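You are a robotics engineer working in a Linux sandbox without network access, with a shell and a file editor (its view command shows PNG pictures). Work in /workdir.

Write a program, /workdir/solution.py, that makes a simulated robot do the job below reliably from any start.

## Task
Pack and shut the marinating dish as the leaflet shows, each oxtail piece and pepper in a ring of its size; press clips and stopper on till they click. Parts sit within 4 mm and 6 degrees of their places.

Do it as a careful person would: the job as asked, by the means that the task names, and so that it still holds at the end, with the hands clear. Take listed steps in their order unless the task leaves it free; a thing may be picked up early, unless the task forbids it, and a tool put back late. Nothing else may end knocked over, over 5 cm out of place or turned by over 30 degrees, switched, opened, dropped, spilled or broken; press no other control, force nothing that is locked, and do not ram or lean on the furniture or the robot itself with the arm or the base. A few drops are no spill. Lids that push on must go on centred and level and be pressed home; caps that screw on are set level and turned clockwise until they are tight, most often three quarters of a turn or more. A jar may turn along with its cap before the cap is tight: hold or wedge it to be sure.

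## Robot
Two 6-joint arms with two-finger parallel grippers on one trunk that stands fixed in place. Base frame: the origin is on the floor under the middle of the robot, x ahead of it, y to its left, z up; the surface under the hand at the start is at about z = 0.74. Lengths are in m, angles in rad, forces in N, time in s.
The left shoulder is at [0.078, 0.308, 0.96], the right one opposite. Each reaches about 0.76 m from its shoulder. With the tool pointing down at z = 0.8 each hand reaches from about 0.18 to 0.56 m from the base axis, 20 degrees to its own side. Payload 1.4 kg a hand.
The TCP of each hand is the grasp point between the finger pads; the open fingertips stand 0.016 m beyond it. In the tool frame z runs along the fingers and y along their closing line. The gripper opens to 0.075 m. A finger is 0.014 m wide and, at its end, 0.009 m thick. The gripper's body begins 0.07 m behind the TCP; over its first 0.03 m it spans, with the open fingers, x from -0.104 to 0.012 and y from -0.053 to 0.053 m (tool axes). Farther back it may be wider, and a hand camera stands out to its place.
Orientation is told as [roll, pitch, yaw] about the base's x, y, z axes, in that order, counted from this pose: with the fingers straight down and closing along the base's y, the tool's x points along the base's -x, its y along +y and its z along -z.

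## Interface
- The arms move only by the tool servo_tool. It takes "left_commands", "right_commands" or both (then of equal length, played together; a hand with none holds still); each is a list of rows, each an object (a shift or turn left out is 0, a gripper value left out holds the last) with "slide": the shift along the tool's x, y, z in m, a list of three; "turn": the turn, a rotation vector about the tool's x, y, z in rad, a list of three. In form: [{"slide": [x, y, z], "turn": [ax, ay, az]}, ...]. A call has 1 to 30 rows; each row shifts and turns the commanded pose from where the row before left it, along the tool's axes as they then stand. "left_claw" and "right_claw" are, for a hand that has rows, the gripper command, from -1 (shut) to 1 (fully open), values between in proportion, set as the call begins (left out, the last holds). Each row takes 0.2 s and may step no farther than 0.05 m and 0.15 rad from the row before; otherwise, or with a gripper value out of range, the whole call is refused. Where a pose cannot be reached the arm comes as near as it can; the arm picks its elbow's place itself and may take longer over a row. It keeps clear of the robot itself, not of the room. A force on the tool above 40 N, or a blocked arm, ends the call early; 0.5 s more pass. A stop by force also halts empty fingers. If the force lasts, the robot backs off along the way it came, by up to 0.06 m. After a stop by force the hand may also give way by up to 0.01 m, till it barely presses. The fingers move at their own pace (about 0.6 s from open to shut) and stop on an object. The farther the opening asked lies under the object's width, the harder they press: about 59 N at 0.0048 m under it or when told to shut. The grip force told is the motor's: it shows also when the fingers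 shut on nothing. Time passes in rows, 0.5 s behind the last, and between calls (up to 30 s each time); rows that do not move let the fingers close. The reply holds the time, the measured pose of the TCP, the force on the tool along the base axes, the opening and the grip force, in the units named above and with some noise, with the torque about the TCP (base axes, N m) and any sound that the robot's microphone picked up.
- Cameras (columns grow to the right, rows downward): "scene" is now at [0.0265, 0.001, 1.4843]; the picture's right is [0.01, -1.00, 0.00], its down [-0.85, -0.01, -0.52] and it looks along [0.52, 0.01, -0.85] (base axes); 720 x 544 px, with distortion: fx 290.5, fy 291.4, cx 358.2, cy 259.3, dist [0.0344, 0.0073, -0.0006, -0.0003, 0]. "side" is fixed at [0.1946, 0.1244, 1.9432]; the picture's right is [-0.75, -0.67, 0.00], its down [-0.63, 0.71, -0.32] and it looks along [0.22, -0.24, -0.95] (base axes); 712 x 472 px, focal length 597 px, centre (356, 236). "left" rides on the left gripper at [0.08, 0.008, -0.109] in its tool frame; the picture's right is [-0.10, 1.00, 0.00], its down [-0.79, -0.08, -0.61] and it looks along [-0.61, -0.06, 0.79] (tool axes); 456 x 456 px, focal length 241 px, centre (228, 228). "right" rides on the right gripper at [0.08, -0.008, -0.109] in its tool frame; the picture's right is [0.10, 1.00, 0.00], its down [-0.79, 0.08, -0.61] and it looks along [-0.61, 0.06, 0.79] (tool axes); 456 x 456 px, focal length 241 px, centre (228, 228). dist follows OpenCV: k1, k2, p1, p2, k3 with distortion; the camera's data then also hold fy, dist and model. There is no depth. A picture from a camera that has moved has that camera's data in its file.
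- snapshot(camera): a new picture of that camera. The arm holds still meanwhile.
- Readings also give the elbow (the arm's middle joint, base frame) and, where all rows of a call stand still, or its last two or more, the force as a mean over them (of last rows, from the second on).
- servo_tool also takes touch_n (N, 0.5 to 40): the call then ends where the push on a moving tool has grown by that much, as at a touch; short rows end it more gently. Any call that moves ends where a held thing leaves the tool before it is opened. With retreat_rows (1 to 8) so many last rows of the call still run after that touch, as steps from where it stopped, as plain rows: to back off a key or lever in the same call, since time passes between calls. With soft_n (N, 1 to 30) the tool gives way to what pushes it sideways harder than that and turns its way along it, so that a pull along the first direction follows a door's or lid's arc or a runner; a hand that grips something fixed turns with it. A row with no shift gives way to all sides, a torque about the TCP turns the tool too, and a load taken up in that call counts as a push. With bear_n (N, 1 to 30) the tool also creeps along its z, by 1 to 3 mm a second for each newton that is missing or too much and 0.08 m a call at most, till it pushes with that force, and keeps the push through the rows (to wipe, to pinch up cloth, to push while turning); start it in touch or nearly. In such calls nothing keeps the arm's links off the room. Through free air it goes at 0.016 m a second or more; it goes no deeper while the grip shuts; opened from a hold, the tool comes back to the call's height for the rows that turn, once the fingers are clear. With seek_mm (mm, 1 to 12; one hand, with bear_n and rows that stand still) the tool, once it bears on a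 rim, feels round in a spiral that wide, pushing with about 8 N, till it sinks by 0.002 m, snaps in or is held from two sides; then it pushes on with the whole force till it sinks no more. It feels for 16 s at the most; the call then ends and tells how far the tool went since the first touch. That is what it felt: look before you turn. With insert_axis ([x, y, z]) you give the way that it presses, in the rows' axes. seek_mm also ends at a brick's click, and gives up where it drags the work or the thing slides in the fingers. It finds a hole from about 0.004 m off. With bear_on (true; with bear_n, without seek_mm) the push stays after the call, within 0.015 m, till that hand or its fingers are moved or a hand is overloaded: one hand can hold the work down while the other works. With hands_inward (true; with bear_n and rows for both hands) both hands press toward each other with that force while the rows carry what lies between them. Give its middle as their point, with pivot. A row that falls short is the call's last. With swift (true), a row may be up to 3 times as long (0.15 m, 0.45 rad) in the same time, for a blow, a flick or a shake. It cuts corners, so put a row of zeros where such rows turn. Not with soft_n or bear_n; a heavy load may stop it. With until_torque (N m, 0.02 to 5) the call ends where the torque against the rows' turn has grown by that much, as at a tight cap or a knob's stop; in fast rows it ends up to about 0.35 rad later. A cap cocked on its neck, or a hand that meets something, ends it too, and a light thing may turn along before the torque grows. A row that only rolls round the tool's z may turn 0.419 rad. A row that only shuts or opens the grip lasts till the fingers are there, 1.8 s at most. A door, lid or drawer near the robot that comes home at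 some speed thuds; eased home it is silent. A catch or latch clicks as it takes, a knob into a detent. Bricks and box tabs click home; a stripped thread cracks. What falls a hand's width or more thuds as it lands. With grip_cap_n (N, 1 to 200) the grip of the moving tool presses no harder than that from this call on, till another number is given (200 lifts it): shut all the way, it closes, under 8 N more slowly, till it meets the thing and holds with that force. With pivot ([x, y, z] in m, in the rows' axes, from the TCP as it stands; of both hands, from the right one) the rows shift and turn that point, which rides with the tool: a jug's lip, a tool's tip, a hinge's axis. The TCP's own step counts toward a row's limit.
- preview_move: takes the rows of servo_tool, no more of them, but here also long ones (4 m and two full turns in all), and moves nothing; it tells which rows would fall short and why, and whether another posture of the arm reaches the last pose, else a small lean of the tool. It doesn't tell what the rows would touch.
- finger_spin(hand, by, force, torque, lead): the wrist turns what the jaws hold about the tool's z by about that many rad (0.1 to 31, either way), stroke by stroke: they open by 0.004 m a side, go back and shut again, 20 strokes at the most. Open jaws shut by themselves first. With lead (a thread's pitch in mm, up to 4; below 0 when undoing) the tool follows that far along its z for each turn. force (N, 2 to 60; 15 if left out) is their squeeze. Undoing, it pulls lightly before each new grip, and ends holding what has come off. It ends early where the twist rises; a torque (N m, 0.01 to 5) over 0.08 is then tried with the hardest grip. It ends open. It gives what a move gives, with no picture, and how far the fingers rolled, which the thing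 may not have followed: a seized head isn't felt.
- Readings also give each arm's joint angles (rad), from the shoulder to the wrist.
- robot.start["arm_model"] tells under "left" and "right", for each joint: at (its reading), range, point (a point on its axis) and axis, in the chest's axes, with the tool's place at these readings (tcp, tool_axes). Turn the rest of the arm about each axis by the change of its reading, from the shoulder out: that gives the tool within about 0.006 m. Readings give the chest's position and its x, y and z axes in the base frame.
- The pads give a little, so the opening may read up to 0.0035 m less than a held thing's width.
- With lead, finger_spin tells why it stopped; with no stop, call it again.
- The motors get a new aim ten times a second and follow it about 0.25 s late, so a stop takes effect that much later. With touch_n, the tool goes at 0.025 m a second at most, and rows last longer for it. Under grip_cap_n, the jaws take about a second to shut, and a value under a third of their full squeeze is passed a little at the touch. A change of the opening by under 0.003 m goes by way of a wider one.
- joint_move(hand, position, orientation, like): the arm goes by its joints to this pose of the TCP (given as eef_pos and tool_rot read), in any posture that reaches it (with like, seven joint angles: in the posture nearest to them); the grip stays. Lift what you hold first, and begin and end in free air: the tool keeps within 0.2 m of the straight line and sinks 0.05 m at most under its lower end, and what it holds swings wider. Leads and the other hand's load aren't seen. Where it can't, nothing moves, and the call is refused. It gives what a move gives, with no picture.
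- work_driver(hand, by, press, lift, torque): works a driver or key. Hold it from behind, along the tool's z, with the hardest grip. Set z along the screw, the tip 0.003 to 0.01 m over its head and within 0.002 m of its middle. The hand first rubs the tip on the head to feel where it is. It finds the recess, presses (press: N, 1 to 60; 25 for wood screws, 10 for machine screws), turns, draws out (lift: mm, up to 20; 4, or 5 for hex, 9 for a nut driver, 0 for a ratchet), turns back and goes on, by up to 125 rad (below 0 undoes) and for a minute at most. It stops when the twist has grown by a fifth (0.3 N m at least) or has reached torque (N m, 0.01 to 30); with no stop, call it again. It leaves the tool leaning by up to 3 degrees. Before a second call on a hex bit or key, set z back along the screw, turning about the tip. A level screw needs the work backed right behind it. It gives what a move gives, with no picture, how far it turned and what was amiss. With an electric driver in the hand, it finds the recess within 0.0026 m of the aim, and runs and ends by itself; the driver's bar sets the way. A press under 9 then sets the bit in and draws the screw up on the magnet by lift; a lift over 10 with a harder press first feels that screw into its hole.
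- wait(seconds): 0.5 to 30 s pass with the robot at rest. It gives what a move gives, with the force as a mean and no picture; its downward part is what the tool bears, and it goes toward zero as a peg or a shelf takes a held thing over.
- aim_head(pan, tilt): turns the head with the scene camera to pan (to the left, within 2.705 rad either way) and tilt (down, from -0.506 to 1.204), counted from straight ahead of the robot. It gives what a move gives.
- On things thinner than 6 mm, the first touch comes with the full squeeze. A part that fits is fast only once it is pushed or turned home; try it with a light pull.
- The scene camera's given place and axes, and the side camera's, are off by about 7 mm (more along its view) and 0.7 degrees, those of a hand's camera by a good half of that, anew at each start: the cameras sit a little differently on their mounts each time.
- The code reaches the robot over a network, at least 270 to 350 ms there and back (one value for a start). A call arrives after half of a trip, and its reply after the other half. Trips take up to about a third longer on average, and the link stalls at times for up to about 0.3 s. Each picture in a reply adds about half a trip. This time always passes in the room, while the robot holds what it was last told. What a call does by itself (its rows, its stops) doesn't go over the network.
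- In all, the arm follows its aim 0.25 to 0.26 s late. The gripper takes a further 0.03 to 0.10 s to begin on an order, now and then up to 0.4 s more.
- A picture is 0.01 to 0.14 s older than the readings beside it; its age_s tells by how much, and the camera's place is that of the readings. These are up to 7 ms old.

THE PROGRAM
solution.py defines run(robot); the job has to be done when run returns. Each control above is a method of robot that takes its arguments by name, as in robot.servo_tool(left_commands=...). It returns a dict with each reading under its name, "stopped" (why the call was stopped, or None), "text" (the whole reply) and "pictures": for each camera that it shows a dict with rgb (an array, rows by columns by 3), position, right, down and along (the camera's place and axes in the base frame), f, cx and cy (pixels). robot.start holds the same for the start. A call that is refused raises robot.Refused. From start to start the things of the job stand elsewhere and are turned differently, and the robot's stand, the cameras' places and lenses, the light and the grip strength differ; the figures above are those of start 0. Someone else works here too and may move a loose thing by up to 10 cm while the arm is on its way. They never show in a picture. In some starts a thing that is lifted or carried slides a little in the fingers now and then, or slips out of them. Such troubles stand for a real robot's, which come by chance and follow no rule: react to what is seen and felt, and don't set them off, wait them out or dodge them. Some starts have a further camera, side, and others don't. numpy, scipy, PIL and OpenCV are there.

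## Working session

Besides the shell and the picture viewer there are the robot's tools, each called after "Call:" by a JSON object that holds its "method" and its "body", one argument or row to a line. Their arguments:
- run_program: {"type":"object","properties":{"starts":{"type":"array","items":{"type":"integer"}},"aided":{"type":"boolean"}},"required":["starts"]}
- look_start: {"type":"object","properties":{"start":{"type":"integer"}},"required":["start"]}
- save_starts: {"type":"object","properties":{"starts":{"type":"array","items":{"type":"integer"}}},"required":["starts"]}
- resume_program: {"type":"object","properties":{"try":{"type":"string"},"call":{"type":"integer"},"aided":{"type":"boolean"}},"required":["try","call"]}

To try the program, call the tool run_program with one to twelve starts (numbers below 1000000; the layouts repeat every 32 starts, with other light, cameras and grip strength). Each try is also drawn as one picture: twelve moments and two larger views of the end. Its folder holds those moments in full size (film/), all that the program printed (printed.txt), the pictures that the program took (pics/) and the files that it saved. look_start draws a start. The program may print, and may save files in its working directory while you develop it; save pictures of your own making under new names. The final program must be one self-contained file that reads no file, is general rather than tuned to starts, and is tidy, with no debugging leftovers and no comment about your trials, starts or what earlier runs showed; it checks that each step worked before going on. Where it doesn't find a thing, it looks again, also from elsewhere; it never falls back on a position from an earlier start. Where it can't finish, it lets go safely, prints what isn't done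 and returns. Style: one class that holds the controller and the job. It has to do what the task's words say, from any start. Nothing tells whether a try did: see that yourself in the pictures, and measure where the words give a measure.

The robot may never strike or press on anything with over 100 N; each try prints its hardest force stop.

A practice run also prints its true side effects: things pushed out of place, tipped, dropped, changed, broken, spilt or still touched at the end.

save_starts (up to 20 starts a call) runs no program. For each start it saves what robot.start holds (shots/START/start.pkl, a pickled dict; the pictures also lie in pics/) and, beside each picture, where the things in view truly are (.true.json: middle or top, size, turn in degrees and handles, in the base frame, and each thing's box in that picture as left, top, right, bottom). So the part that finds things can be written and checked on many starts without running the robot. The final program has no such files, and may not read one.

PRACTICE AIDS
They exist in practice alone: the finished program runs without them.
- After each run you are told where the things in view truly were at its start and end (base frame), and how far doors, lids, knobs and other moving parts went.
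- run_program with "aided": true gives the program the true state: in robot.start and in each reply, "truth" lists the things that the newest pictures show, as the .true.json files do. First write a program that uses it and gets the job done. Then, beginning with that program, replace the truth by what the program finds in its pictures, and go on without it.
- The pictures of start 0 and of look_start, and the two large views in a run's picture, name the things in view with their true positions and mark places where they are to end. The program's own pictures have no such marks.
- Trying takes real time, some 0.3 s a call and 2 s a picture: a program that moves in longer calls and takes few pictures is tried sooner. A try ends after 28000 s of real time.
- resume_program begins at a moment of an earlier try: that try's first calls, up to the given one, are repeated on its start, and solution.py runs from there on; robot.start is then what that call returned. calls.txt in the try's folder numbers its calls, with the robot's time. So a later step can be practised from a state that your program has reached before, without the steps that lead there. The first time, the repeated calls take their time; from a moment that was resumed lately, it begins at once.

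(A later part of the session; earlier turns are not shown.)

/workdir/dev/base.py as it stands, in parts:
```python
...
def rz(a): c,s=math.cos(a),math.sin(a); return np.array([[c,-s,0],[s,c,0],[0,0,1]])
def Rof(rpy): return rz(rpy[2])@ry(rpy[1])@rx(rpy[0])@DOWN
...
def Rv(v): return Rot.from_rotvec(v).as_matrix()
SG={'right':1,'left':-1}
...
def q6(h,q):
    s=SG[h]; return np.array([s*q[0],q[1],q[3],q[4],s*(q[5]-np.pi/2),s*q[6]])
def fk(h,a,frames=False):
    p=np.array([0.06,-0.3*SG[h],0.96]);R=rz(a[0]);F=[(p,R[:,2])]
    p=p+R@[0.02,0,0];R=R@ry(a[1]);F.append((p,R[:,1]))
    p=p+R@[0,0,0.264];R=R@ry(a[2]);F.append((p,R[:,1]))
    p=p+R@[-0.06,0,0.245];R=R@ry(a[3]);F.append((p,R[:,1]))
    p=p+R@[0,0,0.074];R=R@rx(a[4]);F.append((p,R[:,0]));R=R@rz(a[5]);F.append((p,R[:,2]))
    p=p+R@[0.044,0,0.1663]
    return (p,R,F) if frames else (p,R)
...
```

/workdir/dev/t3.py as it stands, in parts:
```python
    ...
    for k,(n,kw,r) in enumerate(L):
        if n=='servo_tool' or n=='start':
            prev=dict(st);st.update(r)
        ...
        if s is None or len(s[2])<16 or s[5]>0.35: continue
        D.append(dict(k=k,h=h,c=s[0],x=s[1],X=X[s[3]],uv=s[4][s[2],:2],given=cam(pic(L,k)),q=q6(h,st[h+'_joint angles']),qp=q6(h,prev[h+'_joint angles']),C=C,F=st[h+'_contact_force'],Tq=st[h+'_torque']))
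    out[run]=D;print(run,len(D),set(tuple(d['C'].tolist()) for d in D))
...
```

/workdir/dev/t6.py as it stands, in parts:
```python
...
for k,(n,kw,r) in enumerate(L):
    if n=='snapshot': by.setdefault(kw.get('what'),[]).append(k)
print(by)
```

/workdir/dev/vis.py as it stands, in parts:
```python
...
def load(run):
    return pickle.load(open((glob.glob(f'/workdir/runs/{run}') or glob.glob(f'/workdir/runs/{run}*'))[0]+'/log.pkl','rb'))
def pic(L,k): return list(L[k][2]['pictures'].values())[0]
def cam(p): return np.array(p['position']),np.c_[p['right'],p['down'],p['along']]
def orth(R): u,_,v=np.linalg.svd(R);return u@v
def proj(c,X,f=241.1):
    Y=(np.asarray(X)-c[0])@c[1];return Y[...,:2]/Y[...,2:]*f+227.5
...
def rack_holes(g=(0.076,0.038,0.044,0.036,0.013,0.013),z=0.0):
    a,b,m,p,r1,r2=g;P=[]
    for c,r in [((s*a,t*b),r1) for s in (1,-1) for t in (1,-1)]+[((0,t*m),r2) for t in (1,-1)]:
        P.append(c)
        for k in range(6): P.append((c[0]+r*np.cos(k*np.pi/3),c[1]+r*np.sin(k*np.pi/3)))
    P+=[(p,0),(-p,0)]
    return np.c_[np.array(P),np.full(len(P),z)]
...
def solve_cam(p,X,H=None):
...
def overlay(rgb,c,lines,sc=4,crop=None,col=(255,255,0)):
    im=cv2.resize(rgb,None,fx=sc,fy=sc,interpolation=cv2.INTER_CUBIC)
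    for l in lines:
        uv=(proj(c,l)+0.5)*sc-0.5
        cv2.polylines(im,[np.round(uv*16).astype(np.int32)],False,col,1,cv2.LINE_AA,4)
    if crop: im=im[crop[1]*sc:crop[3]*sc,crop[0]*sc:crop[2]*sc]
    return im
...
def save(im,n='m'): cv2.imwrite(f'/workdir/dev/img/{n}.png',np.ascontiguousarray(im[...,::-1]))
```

```bash
cd /workdir/dev; cat >> vis.py <<'E'
def box(x,y,z): return np.array([[a,b,c] for a in x for b in y for c in z],float)
def lathe(prof,n=32,c=(0,0)):
    t=np.arange(n)*2*np.pi/n
    return np.vstack([np.c_[c[0]+r*np.cos(t),c[1]+r*np.sin(t),np.full(n,z)] for r,z in prof])
def contour(solids,c,step=2.0,block=None,only=None):
    hulls=[];out=[];o=0
    for V in solids:
        Y=(V-c[0])@c[1]
        if Y[:,2].min()<0.02: hulls.append(None);o+=len(V);continue
        uv=proj(c,V);i=cv2.convexHull(uv.astype(np.float32),returnPoints=False)[:,0]
        a,b=i,np.roll(i,-1);d=uv[b]-uv[a];ln=np.linalg.norm(d,axis=1)+1e-9;n=np.c_[d[:,1],-d[:,0]]/ln[:,None]
        hulls.append((uv[a],n));cum=np.r_[0,np.cumsum(ln)];s=np.arange(step/2,cum[-1],max(step,cum[-1]/400));e=np.searchsorted(cum,s)-1;t=(s-cum[e])/ln[e]
        p=uv[a[e]]+d[e]*t[:,None];w=t*Y[a[e],2]/(t*Y[a[e],2]+(1-t)*Y[b[e],2])
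        out.append((len(hulls)-1,a[e]+o,b[e]+o,w,p,n[e]));o+=len(V)
    R=[]
    for k,a,b,w,p,n in out:
        if only is not None and k not in only: continue
        keep=(p>3).all(1)&(p<452).all(1)
        for j,h in enumerate(hulls):
            if j!=k and h is not None: keep&=(((p+n*1.5)@h[1].T)-(h[0]*h[1]).sum(1)).max(1)>0
        if block is not None:
            q=np.clip(np.round(p).astype(int),0,455);keep&=~block[q[:,1],q[:,0]]
        R.append((a[keep],b[keep],w[keep],p[keep],n[keep]))
    return [np.concatenate(v) for v in zip(*R)] if R else None
def edges(F,p,n,reach,minstep):
    t=np.arange(-reach-1,reach+1.01,0.5);q=(p[:,None]+n[:,None]*t[:,None]).astype(np.float32)
    pr=cv2.remap(F,q[...,0],q[...,1],cv2.INTER_LINEAR,borderMode=cv2.BORDER_REPLICATE)
    g=pr[:,:-4]-pr[:,4:];t=t[2:-2];i=(g*np.exp(-0.5*(t/reach)**2)).argmax(1);r=np.arange(len(p))
    for _ in range(2): i=np.clip(i,1,len(t)-2);i=i+np.stack([g[r,i-1],g[r,i],g[r,i+1]]).argmax(0)-1
    okk=(i>0)&(i<len(t)-1);i=np.clip(i,1,len(t)-2);a,b,c=g[r,i-1],g[r,i],g[r,i+1]
    off=np.clip(0.5*(a-c)/np.minimum(a-2*b+c,-1e-6),-1,1)
    return t[i]+0.5*off,okk&(b>minstep),b
def feat(rgb,kind):
    f=cv2.GaussianBlur(rgb.astype(np.float32),(0,0),0.6)+6;R,G,B=f[...,0],f[...,1],f[...,2];S=R+G+B
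    if kind=='teal': return ((G+B)/2-R)/S*3
    if kind=='blue': return (B-R)/S*3
    if kind=='glass': return np.minimum((B-R)/S*3,0.1)
    if kind=='red': return (R-2*G+B)/S*3
    if kind=='orange': return (R-1.5*G)/S*3
def fingermask():
    m=np.zeros((456,456),np.uint8)
    cv2.fillPoly(m,[np.array([[0,290],[140,180],[172,180],[160,305],[262,305],[268,190],[305,190],[420,320],[456,456],[0,456]])],1);return m>0
E
cat > geo.py <<'E'
from vis import *
L=load('009');h='right'
V={};st={};prev={};back1=0
for k,(n,kw,r) in enumerate(L):
    if n in('servo_tool','start'):
        prev=dict(st);st.update(r)
    if n=='snapshot' and kw.get('what'):
        q=q6(h,st[h+'_joint angles']);V[k]=dict(k=k,what=kw['what'],rgb=pic(L,k)['rgb'],given=cam(pic(L,k)),q=q,d=np.tanh((q-q6(h,prev[h+'_joint angles']))/0.003),truth=r['truth'])
mp=np.mean([fk(h,d['q'])[1].T@(d['given'][0]-fk(h,d['q'])[0]) for d in V.values()],0);mR=orth(np.mean([fk(h,d['q'])[1].T@d['given'][1] for d in V.values()],0))
for d in V.values():
    d['R']=orth(d['given'][1])@mR.T;d['p']=d['given'][0]-d['R']@mp;d['fk']=fk(h,d['q'])
SIG=np.r_[0.01,0.02,0.02,0.06,0.05,0.05,[0.006]*3,[0.007]*3,[0.015]*3,0.02,0.02,0.002,0.002]
def pred(x,d):
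    a=x[:6].copy();a[0]+=(x[17]-0.002)*d['d'][0];a[4]+=x[18]*d['d'][4]
    p1,R1=fk(h,d['q']+a);p0,R0=d['fk'];R=R1@R0.T@d['R'];p=d['p']+p1-p0+x[12:15]
    s=np.array([0.35,-0.3*SG[h],0.8]);T=Rv([x[15],x[16],0]);p=s+T@(p-s);R=T@R
    return p+R@(mp+x[6:9]),R@Rv(x[9:12])@mR
def place(S,pose): return [s@rz(pose[2]).T+[pose[0],pose[1],0.74] for s in S]
FM=fingermask()
def fit(groups,x,sched,freecal=True,show=True):
    # groups: dict(model,g,sig,pose,views,kind,min)
    for reach in sched:
        obs=[]
        for G in groups:
            S=place(G['model'](G['g']),G['pose']);O=[]
            for k in G['views']:
                d=V[k];c=pred(x,d);C=contour(S,c,3,FM,G.get('only'))
                if C is None or not len(C[0]): continue
                if G['kind'] not in d: d[G['kind']]=feat(d['rgb'],G['kind'])
                t,okk,_=edges(d[G['kind']],C[3],C[4],reach,G['min'])
                if okk.sum()>5: O.append((d,C[0][okk],C[1][okk],C[2][okk,None],(C[3]+C[4]*t[:,None])[okk],C[4][okk]))
            obs.append(O)
        def unpack(z):
            o=len(x) if freecal else 0;P=[]
            for G in groups: n=len(G['g']);P.append((z[o:o+3],z[o+3:o+3+n]));o+=3+n
            return (z[:len(x)] if freecal else x),P
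        def res(z):
            xx,P=unpack(z);r=[xx/SIG]
            for G,O,(pose,g) in zip(groups,obs,P):
                W=np.vstack(place(G['model'](g),pose));r.append((g-G['g0'])/G['sig']);r.append((pose-G['pose0'])/[0.003,0.003,0.02]*G.get('pin',0.1))
                for d,a,b,w,uv,n in O: r.append(((proj(pred(xx,d),W[a]*(1-w)+W[b]*w)-uv)*n).sum(1))
            for d in HOLES: r.append((proj(pred(xx,d),d['X'])-d['uv']).ravel())
            return np.concatenate(r)
        z=np.concatenate(([x] if freecal else [])+[np.r_[G['pose'],G['g']] for G in groups])
        r=least_squares(res,z,loss='cauchy',f_scale=max(reach/4,0.6),x_scale=0.001,max_nfev=8);x,P=unpack(r.x)
        for G,(pose,g) in zip(groups,P): G['pose'],G['g']=pose,g
    if show:
        print('med',np.median(abs(r.fun)).round(2),len(r.fun),np.degrees(x[:6]).round(1),(x[6:9]*1000).round(1),(x[12:15]*1000).round(1),np.degrees(x[15:]).round(2))
        for G in groups: print(G['name'],G['pose'][:2].round(4),np.degrees(G['pose'][2]).round(1),(G['g']*1000).round(1))
    return x
def grp(name,model,g,pose,views,kind,mn,sig=0.003,**kw):
    g=np.array(g,float)/1000;pose=np.r_[pose[:2],np.radians(pose[2])]
    return dict(name=name,model=model,g=g.copy(),g0=g,sig=sig,pose=pose.copy(),pose0=pose,views=views,kind=kind,min=mn,**kw)
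def ks(w): return [k for k in V if V[k]['what']==w]
def hull_lines(S,c): return [s[cv2.convexHull(proj(c,s).astype(np.float32),returnPoints=False)[:,0]][np.r_[0:len(cv2.convexHull(proj(c,s).astype(np.float32),returnPoints=False)),0]] for s in S if ((s-c[0])@c[1])[:,2].min()>0.02]
HOLES=[]
for k in ks('rack'):
    X=rack_holes()@rz(np.radians(92)).T+[0.497,0.153,0.746];s=solve_cam(pic(L,k),X)
    if s and len(s[2])>12 and s[5]<0.4: V[k]['X']=X[s[3]];V[k]['uv']=s[4][s[2],:2];HOLES.append(V[k])
def lid(g):
    u0,u1,w,v,ln,z0,z1,R,zk,zb=g
    return [box((s*(u-w/2),s*(u+w/2)),(t*v-ln/2,t*v+ln/2),(z0,z1)) for s in (1,-1) for t in (1,-1) for u in (u0,u1)]+[lathe([(R,zb),(R,zk)])]
def clip(g):
    w,l,t,hb,H,w2=g
    return [box((-w/2,w/2),(-l/2,l/2),(H-hb,H))]+[box((-w2/2,w2/2),(s*l/2,s*(l/2-t)),(0,H-hb+0.002)) for s in (1,-1)]
def stopper(g): return [lathe([(g[0],g[1]),(g[0],g[2])]),lathe([(g[3],0),(g[3],g[1]+0.001)])]
def pepper(g): return [lathe([(g[0],0),(g[1],0.005),(g[2],0.012),(g[3],0.02),(g[4],g[5])])]
def dish(g):
    a,b,H,ul,v,w,zl,r,a0,b0=g;t=np.linspace(0,np.pi/2,5)
    ring=lambda a,b,z:np.array([[s*(a-r+r*np.cos(u)),q*(b-r+r*np.sin(u)),z] for s in (1,-1) for q in (1,-1) for u in t])
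    return [np.vstack([ring(a,b,H),ring(a0,b0,0)])]+[box((s*(a-0.002),s*ul),(q*v-w/2,q*v+w/2),(zl,H)) for s in (1,-1) for q in (1,-1)]
if __name__=='__main__':
    print(len(HOLES))
    x=np.zeros(len(SIG));x[3]=0.04
    x=fit([],x,[4])
    GL=grp('lid',lid,[128,150,3,42,24,10,13,17,34,10],(0.404,-0.621,50),ks('lid'),'teal',0.12,pin=1)
    GD=grp('dish',dish,[125,82,60,153,42,28,55,6,125,82],(0.391,-0.293,-91),ks('dish'),'glass',0.06,pin=1)
    x=fit([GL,GD],x,[20,14,8,5,3,2])
    cl=ks('clip')
    GC=[grp('clip',clip,[15,37,3,7,23,15],p,cl[4*i:4*i+4],'blue',0.2) for i,p in enumerate([(0.496,-0.199,0),(0.228,-0.164,50),(0.561,-0.406,-166),(0.251,-0.273,3)])]
    GS=grp('stopper',stopper,[11,13,25,5.5],(0.556,-0.228,0),ks('stopper'),'red',0.15)
    GP=[grp('pepper',pepper,[8,13,15,15,11,26],p,ks('pepper')[4*i:4*i+4],'orange',0.1) for i,p in enumerate([(0.561,-0.039,0),(0.512,-0.099,0)])]
    A=[GL,GD]+GC+[GS]+GP
    x=fit(A,x,[6,4,2,2])
    pickle.dump((x,[{k:v for k,v in G.items() if k!='model'} for G in A]),open('geo.pkl','wb'))
    ims=[]
    for G,k in ((GL,15),(GL,25),(GD,115),(GD,125)):
        c=pred(x,V[k]);ims.append(overlay(V[k]['rgb'],c,hull_lines(place(G['model'](G['g']),G['pose']),c),2,(40,0,420,260)))
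    save(np.vstack([np.hstack(ims[:2]),np.hstack(ims[2:])]))
E
time python3 geo.py
```

```text
10
med 0.59 559 [ 0.9 -0.4 -1.9 -0.4 -0.4  0.4] [ 5.1 -0.9 -2.3] [ -3.1 -10.1 -17.1] [-0.74 -0.76 -0.19 -0.36]
med 0.29 6172 [ 0.9  0.6 -0.5 -2.  -0.   0.5] [ 3.2 -0.3 -1. ] [-3.8 -8.7 -3.1] [-0.22 -0.64 -0.   -0.02]
lid [ 0.4134 -0.6233] 50.7 [128.2 150.2   3.6  38.1  22.9   9.5  12.2  19.7  31.4   8.9]
dish [ 0.3959 -0.2956] -90.0 [125.2  81.7  56.8 153.3  38.   26.8  50.5   7.2 125.6  82.3]
med 0.31 7770 [ 0.8  0.6 -0.5 -2.  -0.   0.5] [ 3.3 -0.2 -0.9] [-4.1 -8.4 -2.9] [-0.25 -0.68 -0.01 -0.02]
lid [ 0.413  -0.6232] 50.7 [128.2 150.2   3.6  38.1  22.9   9.9  12.5  19.7  31.8   9.2]
dish [ 0.3957 -0.2955] -90.0 [125.2  81.8  57.  153.3  38.   26.8  50.6   7.1 125.5  82.3]
clip [ 0.501  -0.1992] 0.6 [16.1 37.3  4.8  5.6 19.  15.6]
clip [ 0.2313 -0.1674] 51.0 [16.2 37.2  6.   1.5 21.3 15.2]
clip [ 0.5678 -0.4058] -166.4 [18.3 37.1  5.2  3.1 18.9 12.8]
clip [ 0.2553 -0.2765] 4.2 [15.5 36.1  3.7  6.9 21.7 14.2]
stopper [ 0.5611 -0.2276] -0.4 [10.8  9.2 21.8  6. ]
pepper [ 0.5623 -0.0383] 2.2 [10.1 12.6 10.4 15.5 11.3 24.9]
pepper [ 0.5154 -0.0989] -5.0 [ 8.7 13.  13.  14.5 12.1 22.5]
real	0m55.676s
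user	1m1.077s
sys	0m0.603s
```

View /workdir/dev/img/m.png

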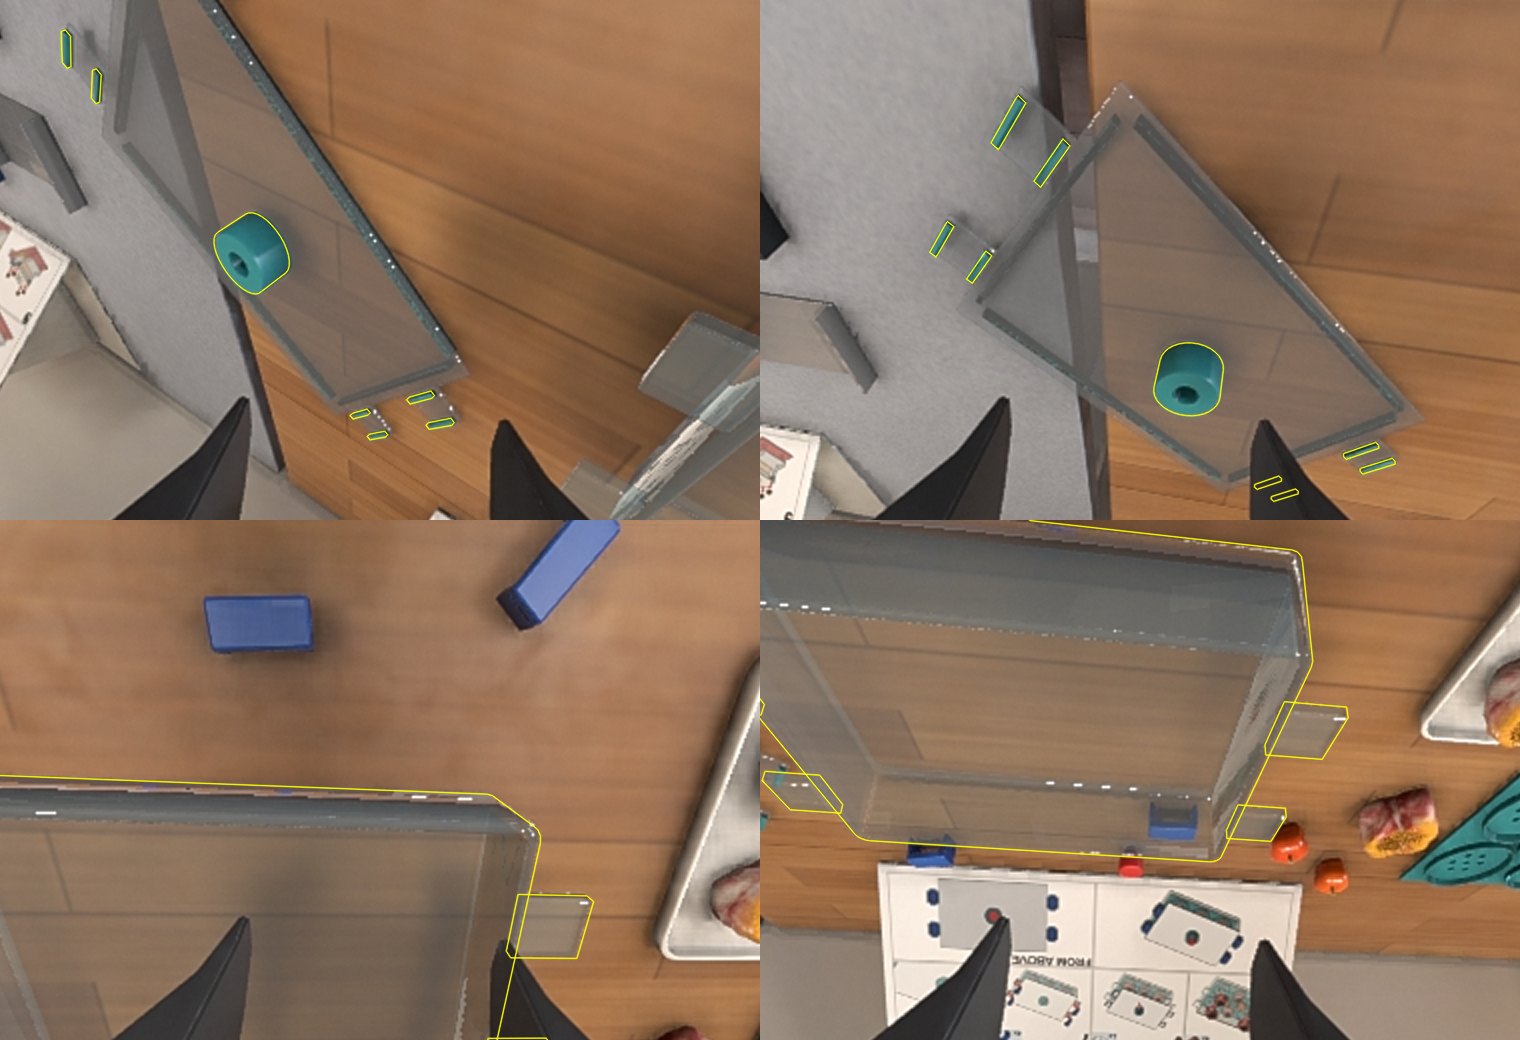

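```bash
cd /workdir/dev; cat > geo2.py <<'E'
import geo
from geo import *
x,A=pickle.load(open('geo.pkl','rb'))
for G in A: G['model']=dict(lid=lid,dish=dish,clip=clip,stopper=stopper,pepper=pepper)[G['name']]
for d in HOLES: d['X'][:,2]=0.7488
x[14]+=0.0028
for G in A:
    idx={'lid':[5,6,8,9],'dish':[2,6],'clip':[4],'stopper':[1,2],'pepper':[5]}[G['name']]
    G['g'][idx]+=0.0028
    if G['name']=='clip': G['g']=np.array([16,37,3,7,23,15])/1000;G['g0']=G['g'].copy();G['sig']=0.0005
GL=A[0]
def plate(g):
    a,b,z0,z1,ul,v,w=g
    return [box((-a,a),(-b,b),(z0,z1))]+[box((s*(a-0.002),s*ul),(q*v-w/2,q*v+w/2),(z0,z1)) for s in (1,-1) for q in (1,-1)]
def gask(g):
    a,b,w,z0,z1,la,lb=g
    return [box((s*a,s*(a-w)),(-lb,lb),(z0,z1)) for s in (1,-1)]+[box((-la,la),(s*b,s*(b-w)),(z0,z1)) for s in (1,-1)]
P=(*GL['pose'][:2],np.degrees(GL['pose'][2]))
A+=[grp('plate',plate,[125,82,7,12,153,38,27],P,ks('lid'),'glass',0.03,pin=5),grp('gasket',gask,[119,76,3,0,7,112,69],P,ks('lid'),'teal',0.04,pin=5)]
x=fit(A,x,[4,3,2,2])
pickle.dump((x,[{k:v for k,v in G.items() if k!='model'} for G in A]),open('geo2.pkl','wb'))
ims=[]
for G in A[2:7]:
  for k in G['views'][:4]:
    c=pred(x,V[k]);u=proj(c,np.r_[G['pose'][:2],0.752]).astype(int);u=np.clip(u,40,415)
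    ims.append(overlay(V[k]['rgb'],c,hull_lines(place(G['model'](G['g']),G['pose']),c),4,(u[0]-36,u[1]-36,u[0]+36,u[1]+36)))
save(np.vstack([np.hstack(ims[i:i+5]) for i in range(0,20,5)]))
E
time python3 geo2.py
```

```text
med 0.33 14906 [ 0.8  0.6 -0.5 -2.1 -0.   0.5] [ 3.4 -0.3 -0.9] [-4.3 -8.5 -2.3] [-0.05 -0.66 -0.01 -0.02]
lid [ 0.4132 -0.6237] 50.7 [128.5 150.5   3.6  38.2  23.    8.9  11.6  19.7  30.9   8.2]
dish [ 0.3961 -0.2956] -90.1 [125.2  81.8  57.8 153.4  38.1  26.7  51.4   6.9 125.8  82. ]
clip [ 0.5015 -0.1991] 0.7 [16.1 37.   4.4  5.8 20.  15.4]
clip [ 0.2315 -0.1671] 51.3 [16.1 36.8  3.   1.6 22.1 15. ]
clip [ 0.5693 -0.406 ] -166.0 [15.4 36.9  5.1  7.1 19.6 14.9]
clip [ 0.2555 -0.2766] 4.1 [15.5 36.   3.1  6.9 22.3 14.4]
stopper [ 0.5617 -0.2276] 4.7 [10.8  9.9 22.5  5. ]
pepper [ 0.5642 -0.0377] 9.2 [   8.7   13.  4252.6   14.8   10.9   26.7]
pepper [ 0.5152 -0.0989] -4.5 [  -21.2    13.  -4224.2    15.     -6.6    42.2]
plate [ 0.4135 -0.6236] 50.7 [124.9  82.3   5.6   7.8 155.6  38.3  28.4]
gasket [ 0.4132 -0.624 ] 50.7 [119.4  76.4   4.   -1.    4.6 111.1  68. ]
real	0m52.892s
user	0m56.127s
sys	0m1.130s
```

View /workdir/dev/img/m.png

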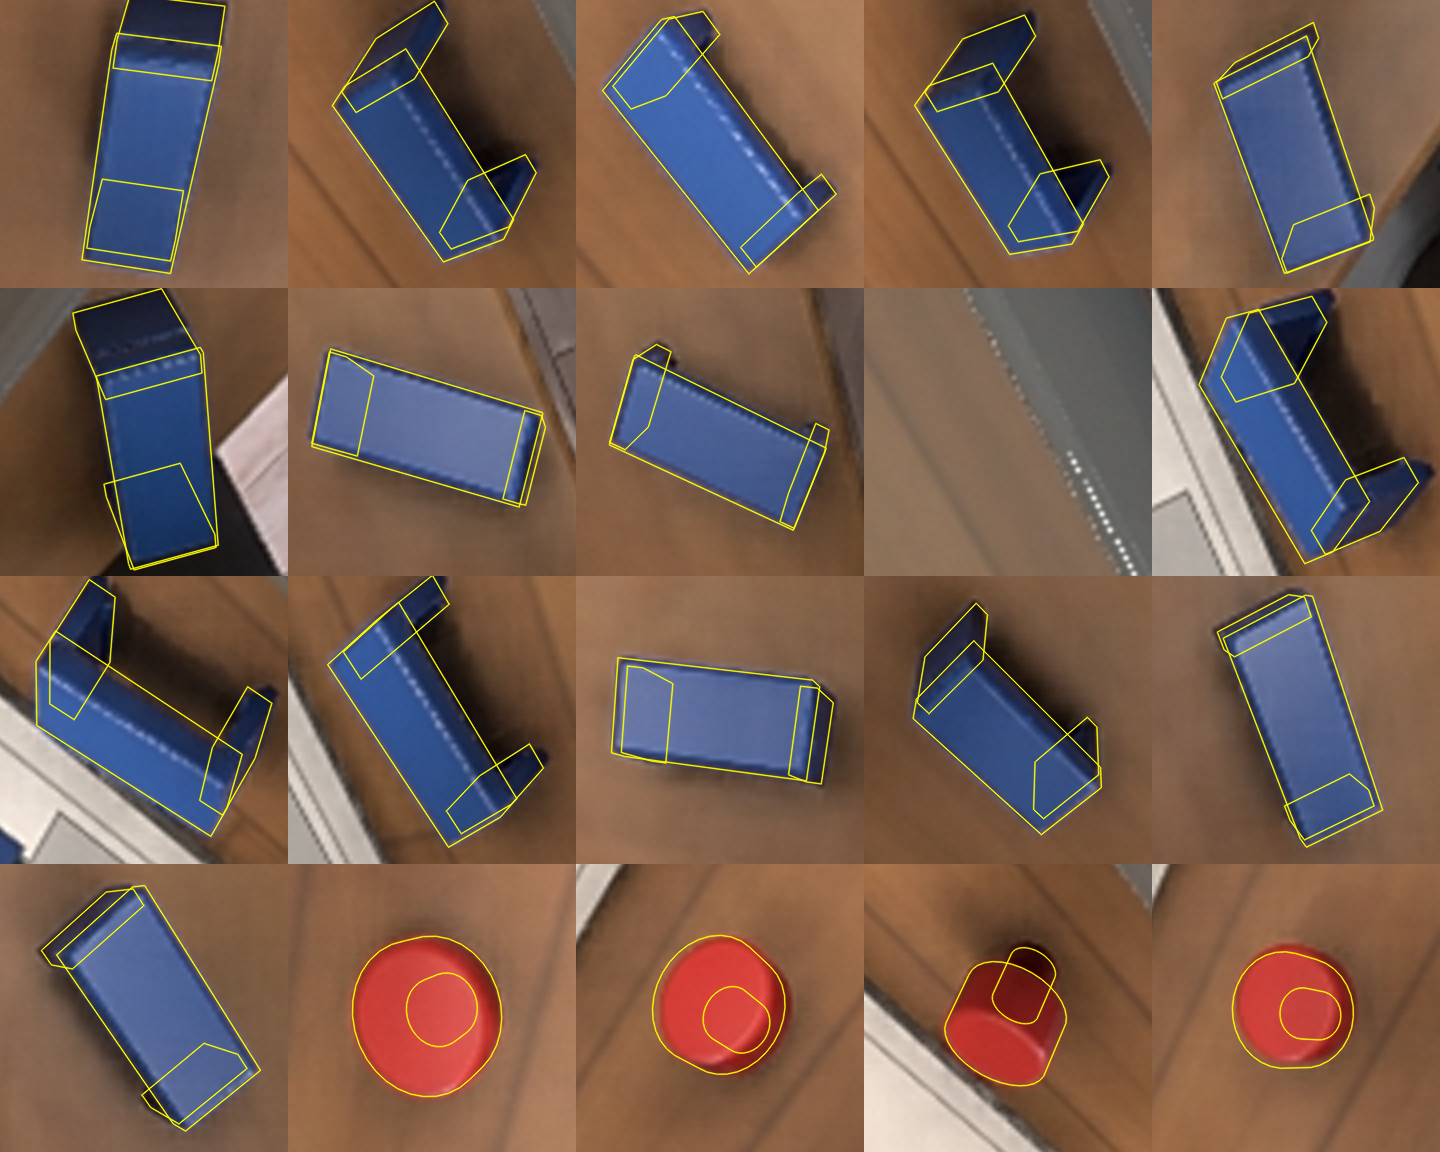

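```bash
cd /workdir/dev; cat > t7.py <<'E'
from vis import *
def tips(rgbs):
    f=np.stack([cv2.GaussianBlur(r.astype(np.float32),(0,0),0.7) for r in rgbs])
    m=np.median(f.max(-1),0)
    dark=np.median(m[330:400,150:300]);bright=np.median(m[120:190,100:350])
    mask=(m<(dark+bright)/2).astype(np.uint8);n,lab=cv2.connectedComponents(mask);mask=lab==np.bincount(lab[330:400,150:300].ravel()).argmax()
    out=[]
    for sl in (np.s_[100:222],np.s_[234:356]):
        ys,xs=np.nonzero(mask[150:300,sl]);top=ys.min();k=ys<=top+3
        out.append((xs[k].mean()+sl.start,top+150))
    return np.array(out),m
ims=[]
for run,h,mount in (('007_start12','left',None),('007_start44','left',[4,0.5,-11]),('007_start12','right',None),('007_start44','right',[-11,0.5,4.5]),('007_start4','left',[-4.5,3,-2]),('009','right',[3.4,-0.3,-0.9])):
    L=load(run);P=[pic(L,k) for k,(n,kw,r) in enumerate(L) if n=='snapshot' and kw['camera']==h][3:]
    uv,m=tips([p['rgb'] for p in P[:30]])
    s=L[0][2];R=Rof(s[h+'_tool_rot']);c=cam(s['pictures'][h]);mp=R.T@(c[0]-s[h+'_eef_pos']);mR=R.T@c[1]
    rays=np.c_[(uv-227.5)/241.1,[1,1]]@mR.T;rays/=rays[:,2:]
    d=0.078/abs(rays[1,1]-rays[0,1]);print(run,h,uv.round(1).tolist(),'cam->tip',(rays.mean(0)*d*1000).round(1),'nominal',(mp*1000).round(1), 'tip in tool',None if mount is None else ((rays.mean(0)*d+mp)*1000+mount).round(1),'skew',((rays[1]-rays[0])*d*1000).round(1))
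    ims.append(cv2.resize(m[170:330,90:370],None,fx=1.7,fy=1.7))
save(np.dstack([np.vstack([np.hstack(ims[:3]),np.hstack(ims[3:])])]*3).astype(np.uint8))
A=[]
for s in range(32):
    d=pickle.load(open(f'../shots/{s}/start.pkl','rb'))
    for h in ('left','right'):
        try: uv,m=tips([d['pictures'][h]['rgb']])
        except Exception: continue
        R=Rof(d[h+'_tool_rot']);c=cam(d['pictures'][h]);mp=R.T@(c[0]-d[h+'_eef_pos']);mR=R.T@c[1]
        rays=np.c_[(uv-227.5)/241.1,[1,1]]@mR.T;rays/=rays[:,2:];dd=0.078/abs(rays[1,1]-rays[0,1])
        if abs((rays[1]-rays[0])[0]*dd)<0.004 and 0.1<dd<0.15:A.append((rays.mean(0)*dd+mp)*1000)
A=np.array(A);print(len(A),np.median(A,0),A.mean(0),A.std(0),A.min(0),A.max(0))
E
python3 t7.py
```

```text
007_start12 left [[166.1, 203.0], [290.2, 193.0]] cam->tip [-77.3  -7.8 130.7] nominal [  80.     8.3 -109. ] tip in tool None skew [-0.4 78.   0. ]
007_start44 left [[166.3, 200.0], [289.5, 189.0]] cam->tip [-76.3  -7.6 132.8] nominal [  79.3    7.1 -107.1] tip in tool [ 6.9  0.  14.7] skew [ 0.5 78.   0. ]
007_start12 right [[159.0, 195.0], [291.5, 205.0]] cam->tip [-73.5   6.6 121.8] nominal [  79.6   -8.6 -110. ] tip in tool None skew [ 0.8 78.   0. ]
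007_start44 right [[156.7, 185.0], [300.7, 197.0]] cam->tip [-63.5   7.7 114.9] nominal [  81.2   -7.7 -110.2] tip in tool [6.6 0.4 9.2] skew [ 0.4 78.   0. ]
007_start4 left [[157.5, 196.0], [290.7, 185.0]] cam->tip [-68.5  -9.5 124.2] nominal [  79.8    7.8 -108.5] tip in tool [ 6.8  1.3 13.7] skew [-0.4 78.   0. ]
009 right [[160.9, 199.0], [292.2, 210.0]] cam->tip [-76.2   7.5 121.1] nominal [  79.6   -6.6 -109.9] tip in tool [ 6.8  0.6 10.3] skew [-0.1 78.   0. ]
47 [ 5.427  -0.4496 14.2371] [ 6.6524 -0.2072 13.687 ] [4.9903 2.9946 5.5097] [ 0.1995 -6.6372 -7.9812] [28.7429  9.5277 21.6235]
```

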